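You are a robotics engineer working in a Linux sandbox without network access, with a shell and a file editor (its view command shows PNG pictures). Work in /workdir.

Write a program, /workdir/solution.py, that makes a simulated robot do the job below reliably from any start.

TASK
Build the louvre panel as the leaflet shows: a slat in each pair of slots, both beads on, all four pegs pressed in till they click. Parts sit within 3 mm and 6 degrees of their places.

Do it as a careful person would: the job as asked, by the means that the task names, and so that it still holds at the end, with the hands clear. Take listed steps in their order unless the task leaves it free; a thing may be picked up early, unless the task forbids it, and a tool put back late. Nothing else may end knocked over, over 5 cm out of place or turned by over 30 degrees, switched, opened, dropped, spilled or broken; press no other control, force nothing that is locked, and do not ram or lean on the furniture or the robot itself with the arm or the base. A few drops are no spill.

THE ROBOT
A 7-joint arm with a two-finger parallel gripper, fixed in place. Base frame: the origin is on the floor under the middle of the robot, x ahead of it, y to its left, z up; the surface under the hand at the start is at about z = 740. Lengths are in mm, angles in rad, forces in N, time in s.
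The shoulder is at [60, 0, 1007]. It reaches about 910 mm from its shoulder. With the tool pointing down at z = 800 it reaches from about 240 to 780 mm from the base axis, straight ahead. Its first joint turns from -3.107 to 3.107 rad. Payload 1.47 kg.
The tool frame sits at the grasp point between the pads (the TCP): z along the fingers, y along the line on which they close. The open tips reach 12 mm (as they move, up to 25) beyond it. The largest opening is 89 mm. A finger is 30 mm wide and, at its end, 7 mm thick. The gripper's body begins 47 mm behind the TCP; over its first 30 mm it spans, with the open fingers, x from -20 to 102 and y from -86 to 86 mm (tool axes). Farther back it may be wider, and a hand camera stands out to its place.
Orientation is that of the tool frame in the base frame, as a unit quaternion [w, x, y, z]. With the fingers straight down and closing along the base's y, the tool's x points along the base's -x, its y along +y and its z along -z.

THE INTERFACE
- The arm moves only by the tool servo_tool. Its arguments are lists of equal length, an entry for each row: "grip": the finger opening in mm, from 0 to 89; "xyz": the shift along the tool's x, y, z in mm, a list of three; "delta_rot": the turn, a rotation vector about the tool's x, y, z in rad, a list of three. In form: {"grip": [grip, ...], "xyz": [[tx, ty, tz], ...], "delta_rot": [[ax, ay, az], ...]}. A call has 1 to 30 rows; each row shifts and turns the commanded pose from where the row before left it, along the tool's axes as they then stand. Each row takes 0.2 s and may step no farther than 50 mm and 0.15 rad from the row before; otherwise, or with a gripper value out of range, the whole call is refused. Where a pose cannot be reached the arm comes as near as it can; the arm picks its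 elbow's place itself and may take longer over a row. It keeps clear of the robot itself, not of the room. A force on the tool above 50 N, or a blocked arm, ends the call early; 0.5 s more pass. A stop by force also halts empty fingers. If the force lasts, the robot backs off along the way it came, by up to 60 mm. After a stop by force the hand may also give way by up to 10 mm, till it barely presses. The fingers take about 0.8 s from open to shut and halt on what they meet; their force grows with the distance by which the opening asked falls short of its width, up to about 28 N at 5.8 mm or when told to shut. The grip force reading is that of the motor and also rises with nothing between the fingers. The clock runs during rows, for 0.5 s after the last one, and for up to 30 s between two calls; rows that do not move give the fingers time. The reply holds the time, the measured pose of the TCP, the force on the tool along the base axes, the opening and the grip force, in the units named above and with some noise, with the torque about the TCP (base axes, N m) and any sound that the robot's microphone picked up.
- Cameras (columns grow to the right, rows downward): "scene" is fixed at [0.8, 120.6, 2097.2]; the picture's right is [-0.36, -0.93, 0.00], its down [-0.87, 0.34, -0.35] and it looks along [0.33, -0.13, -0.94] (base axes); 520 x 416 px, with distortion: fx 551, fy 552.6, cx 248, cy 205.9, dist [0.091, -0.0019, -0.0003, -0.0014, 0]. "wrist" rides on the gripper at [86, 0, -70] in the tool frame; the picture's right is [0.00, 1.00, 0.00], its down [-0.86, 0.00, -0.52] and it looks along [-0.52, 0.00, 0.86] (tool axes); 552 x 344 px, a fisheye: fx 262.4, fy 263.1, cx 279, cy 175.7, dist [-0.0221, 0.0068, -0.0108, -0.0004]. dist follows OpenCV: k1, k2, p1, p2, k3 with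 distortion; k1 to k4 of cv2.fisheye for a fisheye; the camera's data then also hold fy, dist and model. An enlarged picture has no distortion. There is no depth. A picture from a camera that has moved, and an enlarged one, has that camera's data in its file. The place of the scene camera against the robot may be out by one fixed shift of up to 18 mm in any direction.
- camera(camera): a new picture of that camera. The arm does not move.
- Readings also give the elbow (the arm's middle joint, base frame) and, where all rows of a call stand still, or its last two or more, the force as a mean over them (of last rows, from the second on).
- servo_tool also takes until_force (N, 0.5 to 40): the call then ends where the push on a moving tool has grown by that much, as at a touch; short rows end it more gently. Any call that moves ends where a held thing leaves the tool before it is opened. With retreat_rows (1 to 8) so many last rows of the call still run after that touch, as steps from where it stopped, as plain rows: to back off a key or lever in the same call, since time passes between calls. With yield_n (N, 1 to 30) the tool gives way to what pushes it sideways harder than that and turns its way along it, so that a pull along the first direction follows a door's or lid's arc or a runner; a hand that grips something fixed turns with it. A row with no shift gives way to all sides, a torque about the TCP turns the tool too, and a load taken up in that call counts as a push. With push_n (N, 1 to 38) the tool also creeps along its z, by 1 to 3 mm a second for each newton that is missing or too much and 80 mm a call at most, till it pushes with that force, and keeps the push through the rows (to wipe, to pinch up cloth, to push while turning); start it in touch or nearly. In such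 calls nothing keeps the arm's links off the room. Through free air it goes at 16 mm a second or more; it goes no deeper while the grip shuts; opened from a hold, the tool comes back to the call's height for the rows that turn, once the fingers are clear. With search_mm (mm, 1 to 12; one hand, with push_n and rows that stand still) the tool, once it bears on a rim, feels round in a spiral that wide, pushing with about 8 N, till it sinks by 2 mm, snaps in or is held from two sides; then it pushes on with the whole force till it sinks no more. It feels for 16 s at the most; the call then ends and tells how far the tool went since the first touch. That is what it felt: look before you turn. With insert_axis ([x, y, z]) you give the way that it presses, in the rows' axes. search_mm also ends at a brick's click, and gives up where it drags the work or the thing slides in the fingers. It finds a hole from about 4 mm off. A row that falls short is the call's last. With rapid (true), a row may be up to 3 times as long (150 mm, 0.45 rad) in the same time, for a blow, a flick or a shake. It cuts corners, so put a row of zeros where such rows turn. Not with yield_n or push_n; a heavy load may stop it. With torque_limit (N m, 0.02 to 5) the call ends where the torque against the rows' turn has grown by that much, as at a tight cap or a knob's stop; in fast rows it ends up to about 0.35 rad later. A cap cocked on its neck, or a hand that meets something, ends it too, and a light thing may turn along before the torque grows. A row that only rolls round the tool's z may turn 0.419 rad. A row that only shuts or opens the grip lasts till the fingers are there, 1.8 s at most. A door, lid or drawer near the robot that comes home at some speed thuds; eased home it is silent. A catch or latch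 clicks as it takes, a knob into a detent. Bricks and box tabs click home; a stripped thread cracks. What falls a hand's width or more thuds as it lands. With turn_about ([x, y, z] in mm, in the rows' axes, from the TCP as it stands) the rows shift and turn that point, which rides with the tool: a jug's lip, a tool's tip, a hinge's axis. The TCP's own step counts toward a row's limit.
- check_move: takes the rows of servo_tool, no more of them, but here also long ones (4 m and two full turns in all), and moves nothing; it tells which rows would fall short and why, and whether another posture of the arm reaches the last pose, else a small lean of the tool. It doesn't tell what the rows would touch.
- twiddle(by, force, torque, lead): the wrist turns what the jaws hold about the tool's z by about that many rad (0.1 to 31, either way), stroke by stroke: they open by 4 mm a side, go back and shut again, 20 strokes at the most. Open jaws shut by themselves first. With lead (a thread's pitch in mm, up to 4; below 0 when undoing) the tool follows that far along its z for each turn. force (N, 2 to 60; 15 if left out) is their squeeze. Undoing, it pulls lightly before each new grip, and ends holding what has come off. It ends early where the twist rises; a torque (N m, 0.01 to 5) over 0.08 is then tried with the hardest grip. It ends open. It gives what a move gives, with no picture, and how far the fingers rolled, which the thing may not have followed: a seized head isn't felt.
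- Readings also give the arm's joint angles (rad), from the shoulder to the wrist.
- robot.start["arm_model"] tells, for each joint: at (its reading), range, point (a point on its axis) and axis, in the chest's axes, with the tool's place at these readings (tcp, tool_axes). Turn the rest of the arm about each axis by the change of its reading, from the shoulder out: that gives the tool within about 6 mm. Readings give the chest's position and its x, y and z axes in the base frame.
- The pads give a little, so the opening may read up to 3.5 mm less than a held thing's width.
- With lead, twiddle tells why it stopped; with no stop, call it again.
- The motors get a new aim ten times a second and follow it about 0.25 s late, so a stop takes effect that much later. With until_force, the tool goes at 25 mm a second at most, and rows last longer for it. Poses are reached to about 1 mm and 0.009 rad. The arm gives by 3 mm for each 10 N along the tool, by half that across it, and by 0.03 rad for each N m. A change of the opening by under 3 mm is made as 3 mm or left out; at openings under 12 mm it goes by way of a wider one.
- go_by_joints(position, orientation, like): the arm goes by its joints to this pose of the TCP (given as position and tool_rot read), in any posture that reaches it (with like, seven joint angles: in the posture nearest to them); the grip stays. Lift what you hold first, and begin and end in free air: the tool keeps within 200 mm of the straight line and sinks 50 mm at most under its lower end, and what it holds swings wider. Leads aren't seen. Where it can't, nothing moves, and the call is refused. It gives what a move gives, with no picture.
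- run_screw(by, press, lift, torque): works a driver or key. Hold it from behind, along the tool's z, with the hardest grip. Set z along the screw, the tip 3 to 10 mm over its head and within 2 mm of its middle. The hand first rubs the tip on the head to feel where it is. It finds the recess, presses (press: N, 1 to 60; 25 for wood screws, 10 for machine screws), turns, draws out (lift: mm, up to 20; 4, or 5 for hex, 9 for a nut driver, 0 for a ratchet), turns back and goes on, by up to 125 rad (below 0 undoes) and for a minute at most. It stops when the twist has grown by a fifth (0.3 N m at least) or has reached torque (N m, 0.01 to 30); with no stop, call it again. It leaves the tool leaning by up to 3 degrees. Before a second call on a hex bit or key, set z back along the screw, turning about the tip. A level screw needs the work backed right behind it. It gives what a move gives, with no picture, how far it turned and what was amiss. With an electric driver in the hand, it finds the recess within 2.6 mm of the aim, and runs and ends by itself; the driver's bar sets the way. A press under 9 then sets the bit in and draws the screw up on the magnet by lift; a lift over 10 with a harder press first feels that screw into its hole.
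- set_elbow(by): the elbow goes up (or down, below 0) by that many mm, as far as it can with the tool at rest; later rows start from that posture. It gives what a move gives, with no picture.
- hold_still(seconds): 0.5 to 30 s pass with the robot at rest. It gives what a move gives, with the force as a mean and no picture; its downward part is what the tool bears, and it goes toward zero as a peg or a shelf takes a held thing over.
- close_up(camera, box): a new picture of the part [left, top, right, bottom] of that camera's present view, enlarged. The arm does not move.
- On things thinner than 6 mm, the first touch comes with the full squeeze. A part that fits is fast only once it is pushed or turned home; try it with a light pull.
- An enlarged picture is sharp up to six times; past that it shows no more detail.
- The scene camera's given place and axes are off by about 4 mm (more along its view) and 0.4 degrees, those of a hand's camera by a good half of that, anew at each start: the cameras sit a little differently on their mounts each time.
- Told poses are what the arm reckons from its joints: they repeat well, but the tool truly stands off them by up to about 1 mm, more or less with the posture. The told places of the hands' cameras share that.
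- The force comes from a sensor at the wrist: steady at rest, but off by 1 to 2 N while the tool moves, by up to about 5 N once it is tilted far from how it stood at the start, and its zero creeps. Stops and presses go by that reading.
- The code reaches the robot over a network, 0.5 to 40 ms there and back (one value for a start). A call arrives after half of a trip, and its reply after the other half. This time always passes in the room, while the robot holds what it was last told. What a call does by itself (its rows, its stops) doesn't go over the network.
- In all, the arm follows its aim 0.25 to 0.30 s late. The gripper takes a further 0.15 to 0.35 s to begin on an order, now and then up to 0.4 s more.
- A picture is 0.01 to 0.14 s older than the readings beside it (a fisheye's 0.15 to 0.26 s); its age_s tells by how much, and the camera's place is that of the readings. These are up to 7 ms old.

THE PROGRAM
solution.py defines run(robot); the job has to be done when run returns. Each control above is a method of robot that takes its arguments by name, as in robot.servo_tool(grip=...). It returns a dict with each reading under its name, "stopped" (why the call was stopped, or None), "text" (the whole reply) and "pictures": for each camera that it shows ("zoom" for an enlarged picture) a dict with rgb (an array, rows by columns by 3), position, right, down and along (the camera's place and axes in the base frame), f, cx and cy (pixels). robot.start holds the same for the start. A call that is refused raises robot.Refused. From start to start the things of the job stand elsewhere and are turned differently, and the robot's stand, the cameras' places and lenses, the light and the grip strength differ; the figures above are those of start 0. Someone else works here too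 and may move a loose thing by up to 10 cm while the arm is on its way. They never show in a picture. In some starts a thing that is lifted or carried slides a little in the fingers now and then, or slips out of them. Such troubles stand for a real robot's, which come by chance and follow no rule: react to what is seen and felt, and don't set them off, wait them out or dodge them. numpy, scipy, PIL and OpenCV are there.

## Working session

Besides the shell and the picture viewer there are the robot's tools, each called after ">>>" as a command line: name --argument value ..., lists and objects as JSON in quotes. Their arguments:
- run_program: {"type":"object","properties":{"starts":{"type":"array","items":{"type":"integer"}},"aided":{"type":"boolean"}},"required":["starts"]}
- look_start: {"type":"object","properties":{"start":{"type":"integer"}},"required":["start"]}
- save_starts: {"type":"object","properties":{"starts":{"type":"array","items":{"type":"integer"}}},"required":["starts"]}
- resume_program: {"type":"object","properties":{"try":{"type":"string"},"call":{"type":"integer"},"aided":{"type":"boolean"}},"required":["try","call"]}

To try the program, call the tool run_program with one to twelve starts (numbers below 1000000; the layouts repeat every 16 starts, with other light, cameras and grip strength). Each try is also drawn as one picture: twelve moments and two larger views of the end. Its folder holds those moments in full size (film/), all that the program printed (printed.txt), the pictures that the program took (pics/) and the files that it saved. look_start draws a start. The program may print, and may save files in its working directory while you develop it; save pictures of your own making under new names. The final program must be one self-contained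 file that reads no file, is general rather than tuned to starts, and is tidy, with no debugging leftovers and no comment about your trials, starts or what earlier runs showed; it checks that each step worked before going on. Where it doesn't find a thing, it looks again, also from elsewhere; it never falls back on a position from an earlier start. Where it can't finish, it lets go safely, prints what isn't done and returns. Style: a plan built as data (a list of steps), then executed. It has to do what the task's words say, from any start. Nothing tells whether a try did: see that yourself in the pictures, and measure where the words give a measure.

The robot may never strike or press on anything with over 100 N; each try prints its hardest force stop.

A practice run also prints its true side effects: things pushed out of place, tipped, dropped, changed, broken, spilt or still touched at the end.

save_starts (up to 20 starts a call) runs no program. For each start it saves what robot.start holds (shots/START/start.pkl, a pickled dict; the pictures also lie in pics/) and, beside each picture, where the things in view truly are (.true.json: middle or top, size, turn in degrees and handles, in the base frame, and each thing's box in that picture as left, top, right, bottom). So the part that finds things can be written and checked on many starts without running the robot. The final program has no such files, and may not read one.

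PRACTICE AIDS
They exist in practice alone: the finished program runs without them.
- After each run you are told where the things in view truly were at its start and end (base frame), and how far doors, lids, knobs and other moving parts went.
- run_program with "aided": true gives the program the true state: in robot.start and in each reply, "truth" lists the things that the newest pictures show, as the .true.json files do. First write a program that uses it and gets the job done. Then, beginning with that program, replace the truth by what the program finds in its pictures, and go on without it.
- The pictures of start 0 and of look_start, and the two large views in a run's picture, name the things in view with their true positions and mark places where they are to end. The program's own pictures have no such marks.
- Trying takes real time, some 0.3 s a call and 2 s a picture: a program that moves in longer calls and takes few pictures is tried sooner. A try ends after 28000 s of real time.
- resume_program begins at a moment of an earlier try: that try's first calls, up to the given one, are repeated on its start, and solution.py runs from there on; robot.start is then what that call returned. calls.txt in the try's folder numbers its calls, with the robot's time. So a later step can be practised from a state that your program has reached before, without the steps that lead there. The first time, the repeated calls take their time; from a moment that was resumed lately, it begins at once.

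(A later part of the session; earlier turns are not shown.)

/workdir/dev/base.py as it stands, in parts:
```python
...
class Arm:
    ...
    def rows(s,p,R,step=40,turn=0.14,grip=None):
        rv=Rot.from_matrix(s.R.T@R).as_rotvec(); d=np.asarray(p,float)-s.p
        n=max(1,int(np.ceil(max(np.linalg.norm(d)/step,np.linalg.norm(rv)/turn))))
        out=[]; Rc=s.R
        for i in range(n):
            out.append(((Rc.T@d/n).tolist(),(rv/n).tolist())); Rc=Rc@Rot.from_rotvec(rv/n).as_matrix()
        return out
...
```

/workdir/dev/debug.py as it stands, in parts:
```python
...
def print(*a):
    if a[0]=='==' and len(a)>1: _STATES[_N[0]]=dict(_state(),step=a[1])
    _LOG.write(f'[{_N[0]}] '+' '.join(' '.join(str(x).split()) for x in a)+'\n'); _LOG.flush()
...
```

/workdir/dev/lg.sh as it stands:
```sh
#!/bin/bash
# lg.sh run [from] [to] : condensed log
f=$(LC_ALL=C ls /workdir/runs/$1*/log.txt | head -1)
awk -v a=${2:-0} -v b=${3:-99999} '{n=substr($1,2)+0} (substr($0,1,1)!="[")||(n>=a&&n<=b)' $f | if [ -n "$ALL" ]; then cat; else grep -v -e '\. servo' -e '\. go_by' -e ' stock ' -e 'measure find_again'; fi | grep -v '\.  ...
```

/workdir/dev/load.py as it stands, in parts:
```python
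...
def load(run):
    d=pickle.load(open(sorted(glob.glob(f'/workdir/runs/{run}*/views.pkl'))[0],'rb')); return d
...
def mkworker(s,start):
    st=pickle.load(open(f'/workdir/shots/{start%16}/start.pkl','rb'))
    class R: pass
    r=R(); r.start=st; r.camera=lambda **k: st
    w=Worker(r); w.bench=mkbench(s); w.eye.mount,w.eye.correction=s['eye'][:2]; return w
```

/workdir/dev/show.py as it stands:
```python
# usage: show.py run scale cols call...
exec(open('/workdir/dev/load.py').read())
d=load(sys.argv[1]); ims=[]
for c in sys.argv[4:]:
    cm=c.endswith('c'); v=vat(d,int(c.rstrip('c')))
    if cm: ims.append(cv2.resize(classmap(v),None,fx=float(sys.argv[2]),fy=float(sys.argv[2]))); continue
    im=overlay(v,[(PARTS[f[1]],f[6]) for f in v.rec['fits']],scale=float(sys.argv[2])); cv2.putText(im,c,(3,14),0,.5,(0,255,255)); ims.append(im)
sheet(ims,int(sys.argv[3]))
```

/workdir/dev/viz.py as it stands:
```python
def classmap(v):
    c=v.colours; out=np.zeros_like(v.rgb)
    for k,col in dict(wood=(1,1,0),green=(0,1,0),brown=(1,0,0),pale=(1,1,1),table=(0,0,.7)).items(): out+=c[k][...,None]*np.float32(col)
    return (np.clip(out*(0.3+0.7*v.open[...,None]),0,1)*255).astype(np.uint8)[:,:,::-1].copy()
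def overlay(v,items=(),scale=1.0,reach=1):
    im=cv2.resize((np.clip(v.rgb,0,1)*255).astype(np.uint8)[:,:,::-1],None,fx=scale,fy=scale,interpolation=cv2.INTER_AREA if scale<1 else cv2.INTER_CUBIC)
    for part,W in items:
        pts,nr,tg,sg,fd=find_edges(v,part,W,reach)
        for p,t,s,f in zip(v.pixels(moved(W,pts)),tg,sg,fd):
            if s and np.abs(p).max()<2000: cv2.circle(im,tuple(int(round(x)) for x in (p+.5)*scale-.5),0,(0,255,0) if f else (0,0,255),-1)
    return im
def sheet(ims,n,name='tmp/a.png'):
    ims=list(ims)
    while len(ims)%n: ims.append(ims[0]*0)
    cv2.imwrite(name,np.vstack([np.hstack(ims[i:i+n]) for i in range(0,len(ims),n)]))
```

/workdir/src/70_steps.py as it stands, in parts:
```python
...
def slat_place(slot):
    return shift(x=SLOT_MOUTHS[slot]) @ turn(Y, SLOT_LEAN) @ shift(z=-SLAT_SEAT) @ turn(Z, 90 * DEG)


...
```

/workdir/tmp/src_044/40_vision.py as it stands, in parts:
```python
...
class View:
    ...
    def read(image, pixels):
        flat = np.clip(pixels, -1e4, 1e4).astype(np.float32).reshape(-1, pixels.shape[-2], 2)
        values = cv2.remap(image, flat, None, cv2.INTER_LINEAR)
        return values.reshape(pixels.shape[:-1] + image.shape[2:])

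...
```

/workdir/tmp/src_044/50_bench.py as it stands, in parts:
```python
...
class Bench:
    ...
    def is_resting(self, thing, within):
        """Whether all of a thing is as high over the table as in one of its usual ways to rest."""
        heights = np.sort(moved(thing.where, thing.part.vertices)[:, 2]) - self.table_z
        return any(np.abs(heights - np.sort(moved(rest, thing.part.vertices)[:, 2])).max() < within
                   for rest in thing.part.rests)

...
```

```bash
cd /workdir && cat src/40_vision.py src/50_bench.py
```

```text
# ------------------------------------------------------------------ vision

def ramp(values, zero, one):
    return np.clip((values - zero) / (one - zero), 0, 1)


def balanced(rgb, balance):
    """A picture less its colour cast. Burnt-out highlights have lost the cast and are not to turn blue."""
    burnt = ramp(rgb.max(2, keepdims=True), 0.93, 0.99)
    never_bluer = np.clip(balance, (1, 0, 0), (np.inf, np.inf, 1))
    return (rgb * (balance + burnt * (never_bluer - balance))).astype(np.float32)


class View:
    """One enlarged picture of the wrist camera, with its pose and its colour maps."""

    def __init__(self, picture, eye, opening):
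        self.told = told_pose(picture)
        self.camera = self.told @ eye.correction
        self.tool = self.told @ inverse(eye.mount)
        self.f, self.centre = picture["f"], np.array([picture["cx"], picture["cy"]])
        self.rgb = balanced(picture["rgb"] / 255, eye.balance)
        self.colours = self.sort_colours()
        self.open = self.beside_hand(opening)

    def sort_colours(self):
        soft = cv2.GaussianBlur(self.rgb, (0, 0), 0.8)
        hue, saturation, value = cv2.split(cv2.cvtColor(soft, cv2.COLOR_RGB2HSV))
        hue = (hue + 60) % 360 - 60
        warmth = (soft[..., 0] + 0.01) / (soft[..., 2] + 0.01)
        pale = ramp(warmth, 0.9, 1.0) * ramp(saturation, 0.36, 0.26) * ramp(value, 0.18, 0.28)
        return {
            "brightness": self.rgb.max(2),
            "greenness": self.rgb[..., 1] - self.rgb[..., 0],
            "wood": ramp(abs(hue - 37), 14, 10) * ramp(saturation, 0.28, 0.38) * ramp(value, 0.1, 0.16),
            "green": ramp(abs(hue - 155), 40, 28) * ramp(saturation, 0.14, 0.26) * ramp(value, 0.05, 0.1),
            "brown": ramp(abs(hue + 2), 30, 25) * ramp(saturation, 0.18, 0.36) * ramp(value, 0.03, 0.06),
            "pale": cv2.morphologyEx(pale, cv2.MORPH_OPEN, np.ones((3, 3))),
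            "table": ramp(abs(hue - 220), 35, 22) * ramp(saturation, 0.05, 0.12)}

    def beside_hand(self, opening):
        """A map of the pixels that the hand does not cover."""
        fingers, body = hand_boxes(opening)
        mask = np.ones(self.rgb.shape[:2], np.float32)
        for ranges in fingers + body[:1]:
            grown = np.array(ranges) + [-0.4, 0.4]
            cv2.fillConvexPoly(mask, self.hull(moved(self.tool, corners(*grown))).astype(np.int32), 0)
        return mask

    def cover(self, solids):
        """Counts what lies behind these solids as out of sight."""
        for solid in solids:
            if moved(inverse(self.camera), solid)[:, 2].min() > 5:
                cv2.fillConvexPoly(self.open, np.clip(self.hull(solid), -2e4, 2e4).astype(np.int32), 0)

    def pixels(self, points, camera=None):
        local = moved(inverse(self.camera if camera is None else camera), points)
        return self.centre + self.f * local[..., :2] / np.maximum(local[..., 2:], 5)

    def hull(self, points):
        return cv2.convexHull(self.pixels(points).astype(np.float32))

    def grain(self, points):
        """The size of a pixel at these points."""
        return np.maximum(moved(inverse(self.camera), points)[..., 2], 5) / self.f

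    @staticmethod
    def read(image, pixels):
        flat = np.clip(pixels, -1e4, 1e4).astype(np.float32).reshape(-1, pixels.shape[-2], 2)
        values = cv2.remap(image, flat, None, cv2.INTER_LINEAR)
        return values.reshape(pixels.shape[:-1] + image.shape[2:])

    def colour_at(self, colour, points):
        """How much of a colour shows at these points; a half where they are out of sight."""
        return 0.5 + self.read((self.colours[colour] - 0.5) * self.open, self.pixels(points))

    def sees(self, points):
        return self.read(self.open, self.pixels(points)) > 0.99


def told_pose(picture):
    axes = np.column_stack([picture["right"], picture["down"], picture["along"]])
    return pose(picture["position"], Rotation.from_matrix(axes).as_matrix())


def footprint(part, rest, grain):
    """A filter that answers with one where a thing's colour fills its outline and ends there."""
    half = int((part.radius + 14) / grain)
    inside = np.zeros((2 * half + 1, 2 * half + 1), np.uint8)
    for solid in part.solids:
        outline = cv2.convexHull((moved(rest, solid)[:, :2] / grain + half).astype(np.float32))
        cv2.fillConvexPoly(inside, np.round(outline * 16).astype(np.int32), 1, shift=4)
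    away = cv2.distanceTransform(1 - inside, cv2.DIST_L2, 3) * grain
    around = (away > 3) & (away < 12)
    return (inside / inside.sum() - around / around.sum()).astype(np.float32)


def unexplained(view, colour, known):
    """A view's map of a colour, but only on the table and beside the known solids."""
    blue = cv2.erode((view.colours["table"] * view.open > 0.8).astype(np.uint8), np.ones((15, 15)))
    mask = np.zeros(blue.shape, np.float32)
    if blue.any():
        top = cv2.convexHull(cv2.findNonZero(blue))
        cv2.fillConvexPoly(mask, top, 1)
        cv2.polylines(mask, [top], True, 1, 11)
    for solid in known:
        cv2.fillConvexPoly(mask, np.clip(view.hull(solid), -2e4, 2e4).astype(np.int32), 0)
    return view.colours[colour] * mask


def spot(view, part, middle, reach, known=(), grain=2.0):
    """Rough poses where a view may show a part around a point of the table, with scores, the best first."""
    ticks = np.arange(-reach, reach, grain)
    grid = np.stack(np.meshgrid(ticks, ticks, 0.0), -1)[:, :, 0] + middle
    colour = (unexplained(view, part.colour, known) - 0.5) * view.open
    found = []
    for rest in part.rests:
        heights = moved(rest, part.vertices)[:, 2]
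        shown = view.read(colour, view.pixels(grid + Z * (0.7 * heights.max() + 0.3 * heights.min())))
        if shown.max() < 0.3:
            continue
        best, best_yaw = np.zeros(shown.shape, np.float32), np.zeros(shown.shape)
        for yaw in part.yaws:
            score = cv2.filter2D(shown, -1, footprint(part, turn(Z, yaw) @ rest, grain),
                                 borderType=cv2.BORDER_CONSTANT)
            best_yaw[score > best] = yaw
            best = np.maximum(best, score)
        for _ in range(10):
            peak = np.unravel_index(best.argmax(), best.shape)
            if best[peak] < 0.35:
                break
            where = pose(grid[peak]) @ turn(Z, best_yaw[peak]) @ rest
            found.append((float(best[peak]), where))
            outline = cv2.convexHull(((moved(where, part.vertices) - grid[0, 0])[:, :2] / grain).astype(np.int32))
            cv2.fillConvexPoly(best, outline, 0)
            cv2.polylines(best, [outline], True, 0, int(20 / grain))
    return sorted(found, key=lambda entry: -entry[0])


def outline_of(view, part, where):
    """Points of a part on its outline in a view, and the outward normals there."""
    hulls = [view.hull(moved(where, solid)) for solid in part.solids]
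    points, normals = [], []
    for index, solid in enumerate(part.solids):
        pixels = view.pixels(moved(where, solid))
        order = cv2.convexHull(pixels.astype(np.float32), returnPoints=False)[:, 0]
        ring = solid[np.r_[order, order[0]]]
        sides = np.diff(pixels[np.r_[order, order[0]]], axis=0)
        lengths = np.linalg.norm(sides, axis=1) * view.grain(moved(where, ring[:-1]))
        along = np.r_[0, np.cumsum(np.minimum(lengths, 12 + lengths / 6))]
        marks = np.arange(0.3, along[-1], 0.6)
        here = np.column_stack([np.interp(marks, along, ring[:, k]) for k in range(3)])
        outward = unit(sides[np.searchsorted(along, marks) - 1] @ [[0, -1], [1, 0]])
        others = hulls[:index] + hulls[index + 1:]
        bare = [all(cv2.pointPolygonTest(hull, pixel.tolist(), True) < -3 for hull in others)
                for pixel in view.pixels(moved(where, here))]
        points.append(here[bare])
        normals.append(outward[bare])
    return np.vstack(points), np.vstack(normals)


def find_edges(view, part, where, reach):
    """Looks across a part's outline for the places where its colour ends.

    Gives the outline's points, normals and edge pixels, and which of them are in sight and were found.
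    """
    points, normals = outline_of(view, part, where)
    pixels, grain = view.pixels(moved(where, points)), view.grain(moved(where, points))
    span = np.clip(reach / grain, 2.5, 60)[:, None]
    offsets = np.arange(-span.max() - 5, span.max() + 5, 0.25)
    across = pixels[:, None] + offsets[:, None] * normals[:, None]
    in_sight = gaussian_filter1d(view.read(view.open, across), 4, axis=1) > 0.98
    fall = -25 * gaussian_filter1d(view.read(view.colours[part.colour], across), 10, axis=1, order=1)
    contrast = np.linalg.norm(gaussian_filter1d(view.read(view.rgb, across), 4, axis=1, order=1), axis=2)
    nearness = np.clip(1.5 - np.abs(offsets) / span, 0, 1) * (np.abs(offsets) <= span)
    rough = (fall * nearness * in_sight).argmax(1)
    exact = (contrast * (np.abs(offsets - offsets[rough][:, None]) <= 2)).argmax(1)
    rows = np.arange(len(points))
    found = (fall[rows, rough] > 0.3) & in_sight[rows, exact] & (nearness[rows, rough] > 0)
    return points, normals, across[rows, exact], view.sees(moved(where, points)) | found, found


def fit(views, part, guess, axes, slack, reaches=(8, 4, 2, 1)):
    """Fits a part's outline to views. It may shift and turn along the given axes by about the slack.

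    Gives the pose, the share of the outline in sight that agrees with it, and the share in sight.
    """
    pivot = pose(guess[:3, 3], axes)
    slack, step = np.array(slack, float), np.zeros(6)

    def placed(step):
        return pivot @ nudge(step * slack) @ inverse(pivot) @ guess

    def misses(step, edges):
        where, parts = placed(step), []
        for view, (points, normals, targets, _, found) in zip(views, edges):
            here = moved(where, points[found])
            parts.append(((view.pixels(here) - targets[found]) * normals[found]).sum(1) * view.grain(here))
        return np.concatenate(parts)

    for reach in reaches:
        edges = [find_edges(view, part, placed(step), reach) for view in views]
        scale = reach / 4

        def cost(step):
            miss = misses(step, edges) / scale
            return np.r_[np.sign(miss) * np.sqrt(np.log1p(miss ** 2)), step]

        step = least_squares(cost, step, max_nfev=12).x
    grain = np.mean([view.grain(guess[:3, 3]) for view in views])
    agreeing = (np.abs(misses(step, edges)) < 0.45 + 0.7 * grain).sum()
    in_sight = np.concatenate([edge[3] for edge in edges])
    return placed(step), agreeing / max(in_sight.sum(), 20), in_sight.mean()


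def find_hole(view, lacking, where, along, across):
    """The middle of a peg hole, which lacks brightness or greenness, near a pose and in its plane; or None."""
    light = view.colours[lacking]
    ticks = [np.arange(-reach - 7, reach + 7.1, 0.25) for reach in (along, across)]
    grid = np.stack(np.meshgrid(*ticks, 0.0), -1)[:, :, 0]
    pixels = view.pixels(moved(where, grid))
    patch, in_sight = np.maximum(view.read(light, pixels), 0), view.read(view.open, pixels)
    xs, ys = np.mgrid[-26:27, -26:27] / 4
    disc, ring = np.hypot(xs, ys) < 3.8, np.abs(np.hypot(xs, ys) - 5.6) < 0.95

    def mean_over(image, mask):
        return cv2.filter2D(image, -1, (mask / mask.sum()).astype(np.float32))

    around = np.min([mean_over(patch, ring & (a * xs >= 0) & (b * ys >= 0)) for a in (-1, 1) for b in (-1, 1)], 0)
    darkness = (around - mean_over(patch, disc)) / (around + 0.02)
    darkness *= (mean_over(in_sight, ring) > 0.99) & (np.abs(grid[..., :2]) <= (along, across)).all(2)
    if darkness.max() < 0.22:
        return None
    middle = grid[np.unravel_index(darkness.argmax(), darkness.shape)]
    spokes, radii = turned([(0, 1)]), np.arange(2, 6.5, 0.05)
    terms = spokes + Z
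    for _ in range(2):
        rays = view.read(light, view.pixels(moved(where, middle + spokes[:, None] * radii[:, None])))
        rim = radii[gaussian_filter1d(rays, 5, axis=1, order=1).argmax(1)]
        circle = least_squares(lambda c: terms @ c - rim, [0, 0, 4], loss="cauchy", f_scale=0.15)
        middle = middle + circle.x * [1, 1, 0]
    blur = view.grain(where[:3, 3])
    if not 3.5 - 0.7 * blur < circle.x[2] < 4.9 or np.median(np.abs(circle.fun)) > 0.25 + 0.15 * blur:
        return None
    return moved(where, middle)


def find_stray(views, part, middle, obstacles, reach=170):
    """The pose of a slat or bead that may lie any way and on other things near a point of the table, and a score.

    Random poses are bred toward one in free space whose face looks even and has an edge all round in every view.
    """
    flat = turn(X, 90 * DEG * (part is SLAT))
    length, width, thickness = moved(flat, part.vertices).max(0)
    sides = corners(np.linspace(-0.85, 0.85, 6), (-1, 1), (0,))
    rim = np.vstack([sides, corners((-1, 1), (-0.5, 0.5), (0,))])
    rim, outward = rim * (length, width, 0), np.trunc(rim)
    extent = reach + length
    grid = np.mgrid[-extent:extent:2, -extent:extent:2, -2:70:2].transpose(1, 2, 3, 0) + middle
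    taken = np.zeros(grid.shape[:3], bool)
    for box in obstacles:
        near = box.distance(np.minimum(grid[:, :, -1], (np.inf, np.inf, box.top))) < 40
        taken[near] |= box.distance(grid[near]) < 0
    colours = [view.colours[part.colour] * view.open for view in views]
    shades = [colour * cv2.GaussianBlur(view.colours["brightness"] + 0.2, (0, 0), 0.8)
              for view, colour in zip(views, colours)]

    def scores(tries, margin):
        axes = Rotation.from_euler("xyz", tries[:, 3:]).as_matrix()
        probes = np.vstack([rim + outward * margin * k for k in (1, -1, -3)])
        points = tries[:, None, :3] + probes @ axes.transpose(0, 2, 1)
        cells = np.clip(np.round((points[:, -len(rim):] - grid[0, 0, 0]) / 2), 0, np.array(taken.shape) - 1)
        total = -2.0 * len(views) * taken[tuple(cells.astype(int).T)].mean(0)
        for view, shade in zip(views, shades):
            facing = np.sign(((view.camera[:3, 3] - tries[:, :3]) * axes[:, :, 2]).sum(1, keepdims=True))
            pixels = view.pixels(points + (facing * (thickness - 1.5) * axes[:, :, 2])[:, None])
            outer, inner, deep = np.split(view.read(shade, pixels), 3, axis=1)
            edge = ramp(abs(inner - outer) - 0.7 * abs(inner - deep), 0.005, 0.08)
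            total += (ramp(np.minimum(inner, deep), 0.1, 0.2) * (0.25 + 0.75 * edge)).mean(1)
        return total / len(views)

    coarse = grid[::2, ::2, ::2]
    coloured = np.mean([view.read(colour, view.pixels(coarse)) for view, colour in zip(views, colours)], 0) > 0.6
    seeds = coarse[coloured & ~taken[::2, ::2, ::2] & (np.linalg.norm(coarse - middle, axis=-1) < reach)]
    if not len(seeds):
        return None, 0.0
    random = np.random.default_rng(len(seeds))
    tries = np.column_stack([random.choice(seeds, 100000), random.uniform(-1, 1, (100000, 3)) * (1.6, 0.35, np.pi)])
    tries = tries[np.concatenate([scores(batch, 4.5) for batch in np.split(tries, 10)]).argsort()[-600:]]
    for margin in np.geomspace(4.5, 1.5, 24):
        spread = margin * np.r_[0.6, 0.6, 0.8, 0.05, 1 / length, 0.8 / length]
        brood = tries[:, None] + spread * random.normal(size=(len(tries), 30, 6)) * np.linspace(0, 1.3, 30)[:, None]
        marks = scores(brood.reshape(-1, 6), margin).reshape(brood.shape[:2])
        best = marks.max(1).argsort()[len(tries) // 8:]
        tries = brood[best, marks[best].argmax(1)]
    where = pose(tries[-1, :3], Rotation.from_euler("xyz", tries[-1, 3:]).as_matrix()) @ flat
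    where, agreeing, _ = fit(views, part, where, where[:3, :3], (2, 2, 2, 0.1, 0.03, 0.03), (3, 2, 1))
    return where, (2 * marks.max() + agreeing) / 3


def find_leaflet(views, frame):
    """The pose of the middle of the leaflet's lower edge, y pointing behind it; or None."""
    lean = turn(X, -LEAFLET_LEAN)
    along, up = np.linspace(-200, 200, 11), (30, 80, 130, 180)
    inside = moved(lean, np.vstack([corners(along, (0,), (6, 16)), corners((-203, 203), (0,), up)]))
    outside = np.vstack([corners(along, (-6, -16), (0,)), moved(lean, corners((-222, 222), (0,), up))])
    best, best_score = frame @ shift(z=-REBATE_HEIGHT), 0
    for reach, pitch, yaws in ((560, 14, np.arange(0, 360, 5)), (14, 2, np.arange(-5, 6))):
        ticks, start = np.arange(-reach, reach + 1, pitch), best
        offsets = corners(ticks, ticks, (0,))[:, None]
        for yaw in yaws:
            where = start @ turn(Z, yaw * DEG)
            score = sum(view.colour_at("pale", moved(where, inside) + offsets).mean(1)
                        - view.colour_at("table", moved(where, inside) + offsets).mean(1)
                        + view.colour_at("table", moved(where, outside) + offsets).mean(1) * 2 - 1
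                        for view in views) / 2
            if score.max() > best_score:
                best, best_score = pose(offsets[score.argmax(), 0]) @ where, score.max()
    return best if best_score > 0.5 else None


# ----------------------------------------------- what is known of the table

class Eye:
    """The wrist camera: how it sits on the hand, and its colour cast."""

    WIDE = (79, 76, 479, 276)
    MEDIUM = (129, 86, 429, 246)

    def __init__(self, robot, arm):
        self.robot, self.arm = robot, arm
        self.lens = robot.camera(camera="wrist")["pictures"]["wrist"]
        self.mount = inverse(arm.at) @ told_pose(self.lens)
        self.correction, self.balance, self.count = np.eye(4), np.ones(3), 1

    def picture(self, box):
        self.arm.rest()
        picture = self.robot.close_up(camera="wrist", box=[int(edge) for edge in box])["pictures"]["zoom"]
        self.count += 1
        mount = inverse(self.arm.at) @ told_pose(picture)
        self.mount = self.mount @ nudge(step_between(self.mount, mount) / self.count)
        return picture

    def view(self, box):
        return View(self.picture(box), self, self.arm.width)

    def view_of(self, points):
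        """A view that is enlarged to hold these points, as far as the camera sees them."""
        local = moved(inverse(self.arm.at @ self.mount @ self.correction), points)
        off_axis = np.arccos(unit(local)[:, 2:])
        pixels = unit(local[:, :2]) * off_axis * self.lens["f"] + [self.lens["cx"], self.lens["cy"]]
        low = np.clip(pixels.min(0) - 20, [90, 0], [400, 270])
        high = np.clip(pixels.max(0) + 20, low + 60, [470, 340])
        return self.view([*low, *high])

    def tool_for(self, target, yaw, pitch, distance):
        """The tool's pose for looking at a point; the pitch is that of the view from straight down."""
        camera = pose(target) @ turn(Z, yaw) @ turn(Y, -pitch) @ pose_yz(Z * distance, -X, -Z)
        return camera @ inverse(self.mount)


class Thing:
    """A part at a pose. The grade tells how well it was seen."""

    def __init__(self, part, where, grade=1.0):
        self.part, self.where, self.grade = part, where, grade
        self.place = moved(where, part.vertices).mean(0)
        self.sure = grade > 0.5

    def solids(self, margin=0.0):
        return [moved(self.where, corners(*(ranges + [-margin, margin]))) for ranges in self.part.ranges]

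    def core(self):
        """Points along the thing's middle line."""
        low, high = self.part.vertices.min(0), self.part.vertices.max(0)
        along = np.eye(3)[(high - low).argmax()]
        return moved(self.where, np.linspace((low + 3) * along, (high - 3) * along, 15))

    def overlaps(self, other):
        return min(box.distance(other.core()).min() for box in self.part.boxes(self.where)) < 0


def measure(view, part, guess, axes, slack, reaches=(8, 4, 2, 1)):
    """A part as a view shows it near a guess. Holes tell how far along a bead or the block lies."""
    where, agreeing, in_sight = fit([view], part, guess, axes, slack, reaches)
    if part is BLOCK:
        holes = [(find_hole(view, "brightness", where @ pose(place), 12, 5), place) for place in BLOCK_HOLES]
        offsets = [hole - moved(where, place) for hole, place in holes if hole is not None]
        where = pose(np.median(offsets or [np.zeros(3)], 0)) @ where
    if part is BEAD:
        holes = [(find_hole(view, "greenness", way @ pose(place), 25, 2), way, place)
                 for way in (where, where @ turn(Z, np.pi)) for place in BEAD_HOLES]
        holes = [entry for entry in holes if entry[0] is not None]
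        if not holes:
            return Thing(part, where, 0.3 * agreeing)
        hole, way, place = min(holes, key=lambda entry: np.linalg.norm(entry[0] - view.camera[:3, 3]))
        where = way @ shift(x=moved(inverse(way), hole)[0] - place[0])
    return Thing(part, where, agreeing * min(1, in_sight / 0.25))


class Bench:
    """The table with all that is known to be on it."""

    def __init__(self):
        self.table_z = TABLE_Z
        self.frame = self.leaflet = None
        self.loose, self.fixed, self.built = [], [], {}
        self.grid = corners(range(0, 900, 15), range(-750, 751, 15), (0,))
        self.is_table = np.zeros(len(self.grid), bool)

    def on_table(self, point):
        return np.array([point[0], point[1], self.table_z])

    def panel(self):
        return [Thing(thing.part, self.frame @ thing.where) for thing in self.built.values()]

    def mouths(self):
        """The places of the holes that lack a peg, in the frame's axes."""
        return {index: PANEL_HOLES[index] if ("bead", int(place[1] < 0)) in self.built else place
                for index, place in enumerate(FRAME_HOLES) if ("peg", index) not in self.built}

    def follow_frame(self, view):
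        """The frame has play between its cleats: finds it anew by its open holes, and gives those."""
        mouths, slack = self.mouths(), np.array([2, 2, 0, 0, 0, 0.015])
        holes = {index: find_hole(view, "greenness" if place[2] else "brightness", self.frame @ pose(place), 6, 6)
                 for index, place in mouths.items()}
        holes = {index: hole for index, hole in holes.items() if hole is not None}

        def misses(step):
            where = self.frame @ nudge(step * slack)
            return np.concatenate([view.pixels(moved(where, mouths[index])) - view.pixels(hole)
                                   for index, hole in holes.items()] + [0.4 * step])

        frame = self.frame @ nudge(least_squares(misses, np.zeros(6), loss="soft_l1").x * slack)
        if apart(frame, self.fixed[0].where)[0] < FRAME_PLAY:
            self.frame = frame
        return holes

    def clutter(self):
        """The layer over the table in which a loose thing may lie unseen."""
        return Box(shift(z=self.table_z), (-2000, 2000), (-2000, 2000), (0, 41))

    def obstacles(self, without=None):
        boxes = [Box(shift(z=self.table_z), (-2000, 2000), (-2000, 2000), (-500, 0))]
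        if self.frame is not None:
            boxes += frame_boxes(self.frame)
        if self.leaflet is not None:
            boxes.append(Box(self.leaflet @ turn(X, -LEAFLET_LEAN), (-225, 225), (-8, 170), (0, 305)))
        for thing in self.loose + self.fixed + self.panel():
            if thing.sure and thing is not without:
                boxes += thing.part.boxes(thing.where)
            if thing.sure and self.is_racked(thing):
                boxes += COMB.boxes(thing.where)
        return boxes

    def is_resting(self, thing, within):
        """Whether all of a thing is as high over the table as in one of its usual ways to rest."""
        heights = np.sort(moved(thing.where, thing.part.vertices)[:, 2]) - self.table_z
        return any(np.abs(heights - np.sort(moved(rest, thing.part.vertices)[:, 2])).max() < within
                   for rest in thing.part.rests)

    def is_racked(self, thing):
        return thing.part is SLAT and abs(thing.where[2, 2]) > 0.9 and self.is_resting(thing, 0.5)

    def rack_places(self, without):
        """The poses of a slat in the rack's empty slots, those with the most room first."""
        slats = [thing.place for thing in self.loose if thing.part is SLAT and thing.sure and thing is not without]

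        def room(where):
            return min((np.linalg.norm(where[:3, 3] - place) for place in slats), default=np.inf)

        slots = [thing.where for thing in self.fixed if thing.part is COMB and room(thing.where) > 20]
        return [where @ turn(Z, yaw) @ turn(X, roll) for where in sorted(slots, key=room, reverse=True)
                for yaw in (0, np.pi) for roll in (0, np.pi)]

    def taller_than(self, thing):
        """The solids that may hide a part of a thing."""
        top = moved(thing.where, thing.part.vertices)[:, 2].max()
        others = [other for other in self.loose if other.sure] + self.panel() + [Thing(FRAME, self.frame)]
        return [solid for other in others for solid in other.solids(1) if solid[:, 2].max() > top + 8]

    def taken_spots(self, without):
        """The points of the table's plane that are not known to be bare table."""
        points = self.grid + Z * self.table_z
        boxes = self.obstacles(without)[1:] + [Box(self.frame, (-142, 142), (-60, 60), (-REBATE_HEIGHT, 0))]
        return points[~self.is_table | (np.min([box.distance(points) for box in boxes], 0) < 8)]

    def lookalikes(self, part):
        """Known solids that show in a part's colour."""
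        solids = [solid for thing in self.panel() if thing.part is part for solid in thing.solids(2)]
        if self.leaflet is not None:
            sheet = moved(turn(X, -LEAFLET_LEAN), corners((-222, 222), (-6,), (-6, 310)))
            solids.append(moved(self.leaflet, np.vstack([sheet, corners((-222, 222), (205,), (0,))])))
        if part is BLOCK:
            solids += Thing(FRAME, self.frame).solids(4)
        if part is PEG:
            combs = [Thing(COMB, thing.where) for thing in self.loose if thing.sure and self.is_racked(thing)]
            solids += [solid for thing in self.fixed + combs for solid in thing.solids(1)]
        return solids

    def take_stock(self, view, middle, reach):
        """Brings the list of loose things up to date around a point; gives those that the view shows."""
        self.loose = [thing for thing in self.loose
                      if view.colour_at("table", thing.core()).mean() < 0.65]
        self.is_table |= view.colour_at("table", self.grid + Z * self.table_z) > 0.9
        seen = []
        for part in (BLOCK, SLAT, BEAD, PEG):
            things = [measure(view, part, where, np.eye(3), (10, 10, 0, 0, 0, 0.3))
                      for _, where in spot(view, part, self.on_table(middle), reach, self.lookalikes(part))]
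            for thing in sorted(things, key=lambda thing: -thing.grade):
                thing.sure = thing.grade > 0.62 and view.sees(thing.core()).mean() > 0.7
                if not any(other.part is part and other.overlaps(thing) for other in seen):
                    seen.append(thing)
                    self.enter(thing)
        return seen

    def enter(self, thing):
        same = [old for old in self.loose if old.part is thing.part and old.overlaps(thing)]
        if thing.sure or not any(old.sure for old in same):
            self.loose = [old for old in self.loose if old not in same] + [thing]

    def note_slot(self, thing):
        """Remembers the slot of the rack that a slat is taken from."""
        if self.is_racked(thing) and all(apart(old.where, thing.where)[0] > 20 for old in self.fixed):
            self.fixed.append(Thing(COMB, thing.where))

    def forget(self, thing):
        self.loose = [other for other in self.loose if other is not thing]
```

```bash
cd /workdir && cat > tmp/home.py <<'EOF'
exec(open('/workdir/dev/load.py').read())
import re,os
for r in sorted(glob.glob('runs/04[4-8]_*')):
    L=open(r+'/log.txt').read().split('\n')
    if not os.path.exists(r+'/views.pkl'): continue
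    d=pickle.load(open(r+'/views.pkl','rb')); slot=None; out=[]
    recs={v['picture'].get('call'):v for v in d['views']}
    fr=d['frame']
    for l in L:
        m=re.match(r'\[(\d+)\] == fit slat (\d)',l)
        if m: slot=int(m[2])-1
        m=re.match(r'\[(\d+)\] slat pale (\S+)',l)
        if m: c=int(m[1])
        m=re.match(r'\[(\d+)\] slat pushed (\S+) (\S+)',l)
        if m:
            seat=fr@slat_place(slot)
            tr=[x for x in recs[c]['picture']['truth'] if x['name'].endswith('slat')]
            x=min(tr,key=lambda x:np.linalg.norm(seat[:3,3]-x['centre']))
            nx=min([k for k in recs if k>c],default=c)
            out.append(f"s{slot} z{x['centre'][2]} p{float(m[3]):.1f}")
    print(r[5:],out)
EOF
python3 tmp/home.py | cut -c1-200
```

```text
044_start1002 ['s5 z759.0 p1.6', 's6 z759.0 p-1.1']
044_start1007 ['s5 z759.0 p-1.6', 's6 z759.0 p-1.7']
044_start1009 ['s3 z772.0 p13.2', 's5 z759.0 p-0.6', 's6 z759.0 p-0.6']
044_start1012 ['s5 z772.0 p13.5', 's5 z759.0 p-1.2', 's6 z759.0 p-1.3']
044_start1021 ['s5 z759.0 p-1.0', 's6 z759.0 p-0.8']
044_start1030 ['s5 z759.0 p-1.5', 's6 z759.0 p-1.2']
044_start1038 ['s5 z759.0 p-1.4', 's6 z759.0 p-1.3']
044_start1039 ['s5 z759.0 p-1.3', 's6 z759.0 p-1.4']
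044_start1047 ['s0 z759.0 p-0.7', 's3 z759.0 p-1.0', 's5 z759.0 p-0.9', 's6 z759.0 p-1.1']
044_start1055 ['s2 z759.0 p-0.5', 's5 z759.0 p-0.7', 's6 z759.0 p-0.7']
044_start1056 ['s5 z759.0 p-0.6', 's6 z759.0 p-0.6']
044_start1067 ['s5 z759.0 p-0.4', 's6 z759.0 p-0.7']
045_start1030 []
046_start1030 []
047_start3000 ['s5 z759.0 p-1.2', 's6 z759.0 p-1.2']
047_start3001 ['s5 z759.0 p-0.8', 's6 z759.0 p-0.7']
047_start3002 ['s0 z759.0 p-0.9', 's5 z759.0 p-0.9', 's6 z759.0 p-0.7']
047_start3003 ['s5 z759.0 p-0.7', 's6 z759.0 p-0.7']
047_start3004 ['s5 z759.0 p-0.1', 's6 z759.0 p-0.2']
047_start3005 ['s5 z759.0 p-1.1', 's6 z759.0 p-1.0']
047_start3006 ['s5 z759.0 p-1.0', 's6 z759.0 p-1.1']
047_start3007 ['s6 z759.0 p-0.5']
047_start3008 ['s0 z759.0 p-1.2', 's5 z759.0 p-1.2', 's6 z759.0 p-1.1']
047_start3009 ['s5 z759.0 p-0.9', 's6 z759.0 p-1.1']
047_start3010 ['s5 z759.0 p-1.4', 's6 z759.0 p-1.2']
047_start3011 ['s5 z759.0 p-0.9', 's6 z759.0 p-0.8']
048_start3012 ['s0 z759.0 p-1.3', 's5 z759.0 p-1.1', 's6 z759.0 p-1.3']
048_start3013 ['s5 z759.0 p-0.7', 's6 z759.0 p-1.2']
048_start3014 ['s5 z759.0 p-0.5', 's6 z759.0 p-0.7']
048_start3015 ['s5 z759.0 p-0.6', 's6 z759.0 p-0.9']
048_start3016 ['s1 z759.0 p-0.9', 's3 z779.0 p7.1', 's3 z779.0 p6.7', 's3 z779.0 p7.0', 's3 z779.0 p7.0', 's3 z779.0 p7.1', 's3 z779.0 p7.0', 's3 z779.0 p7.1', 's3 z779.0 p6.9', 's3 z779.0 p7.0', 's3 
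048_start3017 ['s5 z759.0 p-1.4', 's6 z759.0 p-1.3']
048_start3018 ['s5 z759.0 p-0.7', 's6 z759.0 p-1.0']
048_start3019 ['s5 z759.0 p-1.5', 's6 z759.0 p5.5', 's6 z759.0 p-1.3']
048_start3020 ['s5 z759.0 p-0.6', 's6 z759.0 p-0.8']
048_start3021 ['s5 z759.0 p-1.2', 's6 z759.0 p-1.5']
048_start3022 ['s5 z759.0 p-0.9', 's6 z759.0 p-1.0']
048_start3023 ['s5 z759.0 p-0.8', 's6 z759.0 p-1.0']
```

```bash
cd /workdir && ALL=1 W=260 dev/lg.sh 048_start3019 238 264; grep -n "slat pushed" runs/044_start1002/log.txt; 
```

```text
[238] . servo t 338.6 [553.1, 240.9, 805.9] F [0.8, -0.8, -1.1] w 6.8 touch  
[239] . servo t 339.3 [553.1, 240.9, 806.0] F [0.9, -0.7, -1.5] w 6.8 touch  
[239] slat in 26.5 26.62959763903576
[240] . servo t 340.8 [553.1, 240.9, 805.9] F [-0.4, -0.1, -0.2] w 12.8   
[241] . servo t 341.9 [555.2, 238.9, 810.5] F [-0.5, -0.1, -0.2] w 12.8   
[242] . servo t 343.7 [572.3, 220.8, 847.2] F [-0.6, -0.1, -0.5] w 12.8   
[243] . servo t 345.2 [572.3, 220.5, 846.8] F [-0.6, -0.1, 0.1] w 88.8   
[244] . go_by t 347.0 [423.6, 311.4, 938.8] F [0.0, -0.2, -0.7] w 88.8   
[246] follow [-0.14 0.61] 0.03 [(0, [-0.1, -0.0]), (1, [-0.1, -0.0]), (2, [0.1, -0.1]), (3, [0.1, 0.0])]
[246] slat pale 1.0
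[247] . servo t 349.9 [423.6, 311.4, 938.9] F [0.2, -0.1, -0.7] w 0.0   
[248] . go_by t 352.1 [557.3, 242.8, 836.8] F [0.0, -0.3, -0.5] w 0.0   
[249] . servo t 356.1 [539.8, 260.4, 803.1] F [-0.2, -0.3, -0.3] w 0.0 touch  
[250] . servo t 358.7 [537.5, 265.3, 805.7] F [-1.0, 2.0, 3.2] w 0.0 touch stopped in row 10: TOUCHED 
[250] slat pushed True 5.524824041483839 [-1. 2. 3.2]
[251] . servo t 359.9 [537.5, 262.8, 805.0] F [-0.4, -0.1, -0.6] w 0.0   
[251] Trouble: a move fell short
[252] . servo t 361.2 [537.5, 262.9, 811.0] F [-0.5, -0.6, -0.4] w 0.0   
[253] . servo t 362.9 [537.3, 262.8, 854.0] F [-0.2, -0.4, -0.7] w 0.0   
[254] . servo t 364.7 [537.3, 262.9, 854.0] F [-0.1, -0.4, -0.5] w 88.8   
[255] . go_by t 367.0 [423.8, 311.8, 938.4] F [-0.2, -0.4, -0.8] w 88.8   
[257] follow [0.06 0.08] 0.01 [(0, [-0.1, 0.0]), (1, [-0.0, -0.1]), (2, [0.0, 0.0]), (3, [0.0, 0.0])]
[257] slat pale 1.0
[258] . servo t 370.0 [424.0, 311.8, 938.6] F [-0.3, -0.2, -0.6] w 0.0   
[259] . go_by t 372.3 [557.2, 243.2, 837.1] F [-0.4, -0.6, -0.6] w 0.0   
[260] . servo t 376.2 [539.8, 260.1, 803.3] F [-0.4, -0.6, -0.4] w 0.0 touch  
[261] . servo t 378.8 [537.2, 264.2, 798.9] F [-0.8, 0.1, 1.2] w 0.0 touch stopped in row 10: TOUCHED 
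[261] slat pushed True -1.275175958516229 [-0.8 0.1 1.2]
[262] . servo t 380.2 [537.6, 262.7, 805.3] F [-0.2, -0.4, -0.5] w 0.0   
[263] . servo t 381.9 [537.7, 262.9, 848.7] F [-0.3, -0.5, -0.3] w 0.0   
[263] == fit bead 1
[264] . servo t 383.8 [537.9, 262.9, 849.1] F [-0.3, -0.5, -0.3] w 88.8   
184:[211] slat pushed True 1.5541243346328883 [-0.3 2.4 1. ]
344:[392] slat pushed True -1.1458756653670434 [-0.1 0.3 0.8]
```

```bash
cd /workdir && W=220 N=120 dev/lg.sh 048_start3016 125 300
```

```text
[132] follow [-0.09 1. ] 0.17 [(0, [0.1, 0.1]), (1, [0.1, -0.1]), (2, [-0.1, 0.1]), (3, [-0.1, 0.0])]
[132] slat pale 1.0
[132] == fit slat 4
[147] Trouble: the slat left the fingers
[151] follow [-0.18 -0.02] 0.01 [(0, [0.0, 0.1]), (1, [0.0, -0.1]), (2, [-0.1, 0.0]), (3, [0.0, 0.0])]
[151] slat pale 1.0
[154] slat pushed True 7.106911907537437 [-0.6 0.1 0.3]
[160] follow [ 0.16 -0.06] 0.01 [(0, [-0.0, 0.0]), (1, [-0.0, -0.0]), (2, [-0.0, -0.0]), (3, [0.1, 0.0])]
[160] slat pale 1.0
[163] slat pushed True 6.70691190753746 [-0.7 0.4 0.8]
[165] Trouble check failed
[165] == fit slat 4
[175] stray found 0.9742690058479532 [[ -1. -0.01 -0.04 497.37] [ -0.04 0.04 1. -36.4 ] [ -0.01 1. -0.04 778.53] [ 0. 0. 0. 1. ]]
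[184] stray found 0.5242896677173493 [[ 1. 0.03 -0.07 487.68] [ -0.07 -0.04 -1. 22.72] [ -0.03 1. -0.04 773.79] [ 0. 0. 0. 1. ]]
[193] stray found 0.854999756762016 [[ 1. -0.01 0.04 497.07] [ 0.04 -0.04 -1. -36.68] [ 0.01 1. -0.04 778.8 ] [ 0. 0. 0. 1. ]]
[202] stray found 0.6468430203620834 [[ 1. -0.03 -0. 503.7 ] [ -0.03 -0.98 -0.2 349.26] [ 0. 0.2 -0.98 803.79] [ 0. 0. 0. 1. ]]
[217] Trouble: the slat left the fingers
[221] follow [-0.36 -0.01] -0.01 [(0, [-0.1, -0.1]), (1, [-0.1, -0.0]), (2, [0.0, -0.1]), (3, [0.1, 0.0])]
[221] slat pale 1.0
[224] slat pushed True 7.006911907537415 [-0.7 0.5 0.3]
[230] follow [0.3 0.24] 0.01 [(0, [-0.1, -0.1]), (1, [-0.0, 0.0]), (2, [0.0, -0.0]), (3, [0.0, 0.0])]
[230] slat pale 1.0
[233] slat pushed True 7.006911907537415 [-0.7 -0.1 -0.1]
[235] Trouble check failed
[235] == fit slat 4
[245] stray found 0.8588487514237798 [[ 1. -0.02 0. 504.9 ] [ -0.02 -1. 0.01 336.4 ] [ 0. -0.01 -1. 775.55] [ 0. 0. 0. 1. ]]
[254] stray found 0.8783523192840804 [[ -1. 0.02 0. 504.8 ] [ 0.02 1. 0. 336.28] [ -0. 0. -1. 774.86] [ 0. 0. 0. 1. ]]
[284] measure check_hold slat grade 0.17 [ 0.39 -0.13 0.25] [-0.01 3.09 0.04] true-fit [-0.4 -0.5 2.9] tilt 35
[284] Trouble: the slat cannot be made out in the fingers
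[296] follow [-0.12 -0.08] -0.02 [(0, [-0.0, 0.0]), (1, [0.0, -0.0]), (2, [-0.0, 0.0]), (3, [0.0, 0.0])]
[296] slat pale 1.0
[299] slat pushed True 7.106911907537437 [-1.3 0.1 -0.4]
```

```bash
cd /workdir && cat > tmp/kick.py <<'EOF'
import glob,re,sys,numpy as np
n=0;rock=0
for r in sorted(sum((glob.glob(f'runs/{p}*') for p in sys.argv[1:]),[])):
    on=False
    for l in open(r+'/log.txt'):
        if 'peg top' in l: on=True; rows=[]; continue
        if on and '] press' in l:
            on=False; n+=1
            a=np.array(rows)
            if len(a)>1:
                up=np.diff(a[:,3]).max(); rock+=a[:,6].max()>12
                if up>0.6 or a[:,6].max()>17: print(r,int(a[0,0]),'calls',len(a),'up %.1f'%up,'Fmax',a[:,6].max(),'lat',np.abs(a[:,4:6]).max())
        if on:
            m=re.match(r'\[(\d+)\] \. servo t \S+ \[(.*?)\] F \[(.*?)\]',l)
            if m: rows.append([int(m[1])]+eval('['+m[2]+']')+eval('['+m[3]+']'))
print(n,'presses',rock,'over 12 N')
EOF
python3 tmp/kick.py 047 048; python3 dev/show.py 048_start3016 0.6 3 151 175 221 245 284 296
```

```text
runs/047_start3002 679 calls 21 up 0.0 Fmax 17.1 lat 3.8
runs/047_start3004 522 calls 16 up 0.0 Fmax 17.4 lat 3.0
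runs/047_start3005 419 calls 21 up 0.1 Fmax 17.7 lat 2.2
runs/047_start3006 558 calls 21 up 0.2 Fmax 18.0 lat 2.5
runs/047_start3011 476 calls 21 up 0.0 Fmax 19.2 lat 2.6
runs/047_start3011 540 calls 17 up 0.2 Fmax 18.4 lat 5.2
runs/048_start3013 425 calls 16 up 0.1 Fmax 17.7 lat 2.6
runs/048_start3015 496 calls 17 up 0.1 Fmax 17.9 lat 2.5
runs/048_start3015 579 calls 21 up 0.4 Fmax 17.5 lat 2.1
runs/048_start3017 417 calls 17 up 0.2 Fmax 17.2 lat 2.4
runs/048_start3019 792 calls 21 up 0.2 Fmax 17.1 lat 4.2
runs/048_start3022 543 calls 21 up 0.2 Fmax 18.4 lat 3.4
runs/048_start3023 432 calls 21 up 0.2 Fmax 17.3 lat 2.5
92 presses 53 over 12 N
```

View /workdir/tmp/a.png

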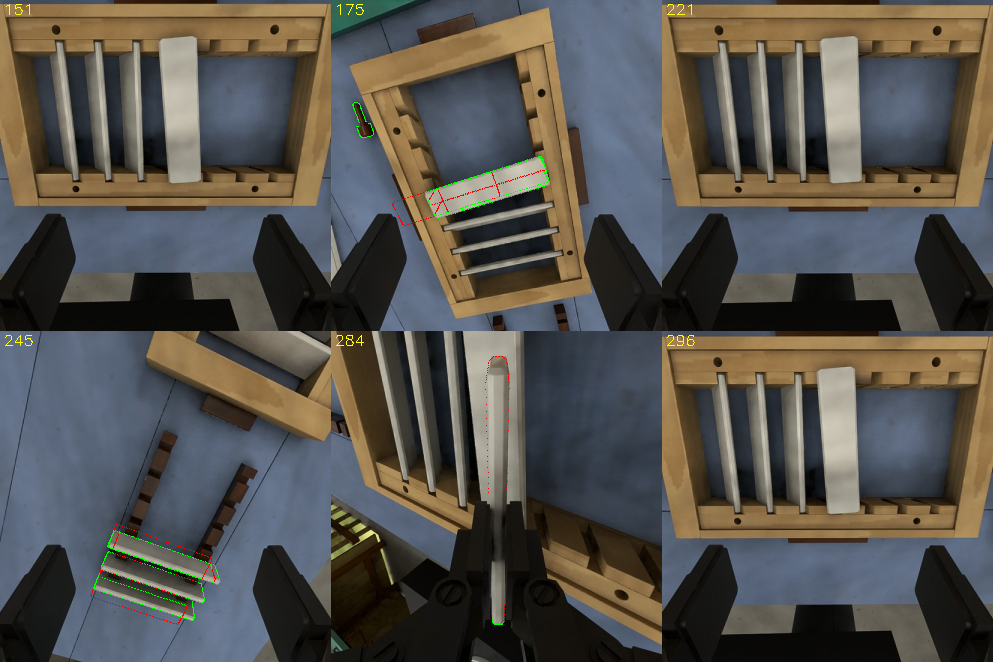

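```bash
cd /workdir && ALL=1 W=200 N=75 dev/lg.sh 048_start3016 172 220 | grep -v go_by; cat > tmp/r16.py <<'EOF'
exec(open('/workdir/dev/load.py').read())
d=load('048_start3016'); print(list(d['states']))
s=d['states'][235]; w=mkworker(s,3016)
for t in w.bench.loose: print(t.part.name,t.place,t.sure,w.bench.is_resting(t,3))
EOF
python3 tmp/r16.py
```

```text
[175] stock 169 0.6s ['slat? [490 -48 743] 0.51', 'slat? [497 -32 763] 0.44', 'slat? [498 -51 763] 0.40', 'bead [ 503 -249 747] 0.94']
[175] stock 172 0.6s ['slat? [497 -50 763] 0.53', 'slat? [495 -22 763] 0.49', 'slat? [476 -32 743] 0.48', 'bead? [ 503 -248 747] 0.29', 'peg [ 617 -143 747] 0.99']
[175] stock 175 0.4s ['slat? [494 -25 743] 0.47', 'slat? [498 -41 763] 0.43', 'slat? [497 -22 763] 0.43', 'peg [ 618 -144 747] 0.92']
[175] stray found 0.9742690058479532 [[ -1. -0.01 -0.04 497.37] [ -0.04 0.04 1. -36.4 ] [ -0.01 1. -0.04 778.53] [ 0. 0. 0. 1. ]]
[184] stock 178 0.3s ['slat [513 -74 743] 1.00', 'slat [498 -52 763] 0.80', 'slat? [497 -29 763] 0.10']
[184] stock 181 0.3s ['slat? [494 -65 743] 0.62']
[184] stock 184 0.4s ['slat [486 -45 743] 0.79', 'slat [505 346 763] 0.79', 'slat? [497 -29 763] 0.46', 'slat? [500 373 743] 0.43']
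[184] stray found 0.5242896677173493 [[ 1. 0.03 -0.07 487.68] [ -0.07 -0.04 -1. 22.72] [ -0.03 1. -0.04 773.79] [ 0. 0. 0. 1. ]]
[193] stock 187 0.5s ['slat? [512 -60 743] 0.51', 'slat? [498 -51 763] 0.41', 'slat? [497 -40 763] 0.35', 'peg [ 617 -144 747] 1.00']
[193] stock 190 0.4s ['slat? [475 -44 743] 0.51', 'slat? [495 -28 763] 0.47', 'slat? [497 -51 763] 0.43', 'peg? [ 617 -143 747] 0.97']
[193] stock 193 0.4s ['slat? [498 -48 763] 0.51', 'slat? [491 -34 743] 0.49', 'slat? [497 -23 763] 0.45', 'peg [ 617 -143 747] 0.81']
[193] stray found 0.854999756762016 [[ 1. -0.01 0.04 497.07] [ 0.04 -0.04 -1. -36.68] [ 0.01 1. -0.04 778.8 ] [ 0. 0. 0. 1. ]]
[202] stock 196 0.5s ['slat [504 377 763] 1.00', 'slat [504 345 763] 0.91', 'slat [505 409 763] 0.90']
[202] stock 199 0.4s ['slat [505 377 763] 1.00', 'slat [506 409 763] 0.90', 'slat? [504 345 763] 0.61']
[202] stock 202 0.4s ['slat [504 345 763] 0.80', 'slat [504 377 763] 0.64', 'slat? [505 409 763] 0.62', 'slat? [505 347 743] 0.41', 'slat? [495 439 743] 0.21']
[202] stray found 0.6468430203620834 [[ 1. -0.03 -0. 503.7 ] [ -0.03 -0.98 -0.2 349.26] [ 0. 0.2 -0.98 803.79] [ 0. 0. 0. 1. ]]
[205] stock 205 0.5s ['slat [506 409 763] 0.93', 'slat [503 344 763] 0.90', 'slat [504 377 763] 0.86']
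[206] . servo t 328.6 [487.2, 332.4, 950.3] F [0.0, -0.3, 0.4] w 37.6   
[209] measure find_again slat grade 0.96 [0.85 0.12 0. ] [ 0. 0. -0.04] true-fit [-0.6 -0.5 -0.4] tilt 0
[210] . servo t 333.6 [503.1, 344.7, 839.7] F [-0.6, 0.0, 0.1] w 17.6   
[211] . servo t 336.5 [503.3, 344.5, 794.0] F [-0.8, 0.1, 0.0] w 17.6 touch  
[213] measure find_again slat grade 0.86 [ 0.32 -0.09 0. ] [ 0. 0. -0.01] true-fit [-1. -0.4 -0.4] tilt 0
[214] . servo t 338.9 [503.4, 344.6, 794.4] F [-0.9, 0.2, 0.1] w 7.3   
[215] . servo t 341.3 [503.7, 344.2, 844.6] F [-0.6, -0.1, -0.1] w 6.8   
[216] . servo t 342.3 [503.4, 344.2, 864.5] F [-0.7, 0.0, 0.0] w 6.8   
[217] Trouble: the slat left the fingers
[218] . servo t 346.3 [527.6, 276.6, 860.1] F [-0.5, -0.1, 0.0] w 88.9   
[1, 23, 54, 91, 132, 165, 235, 310, 355, 400]
peg [548.49 262.03 746.59] False True
block [ 477.06 -407.61  754.89] True True
bead [ 664.79 -332.3   746.89] True True
peg [ 328.97 -306.38  746.59] True True
peg [ 481.69 -321.18  746.59] True True
peg [ 379.23 -307.83  746.59] True True
bead [ 502.94 -248.61  746.89] True True
slat [497.37 -36.4  778.53] True False
slat [496.93 -39.7  763.39] False True
slat [495.22 -27.7  763.39] False True
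slat [497.52 -48.21 763.39] False True
slat [490.67 -33.97 743.39] False True
slat [496.68 -22.52 763.39] False True
peg [ 616.91 -143.3   746.59] True True
slat [497.07 -36.68 778.8 ] True False
slat [505.07 347.02 743.39] False True
slat [505.64 408.6  763.39] True True
slat [504.06 376.72 763.39] True True
```

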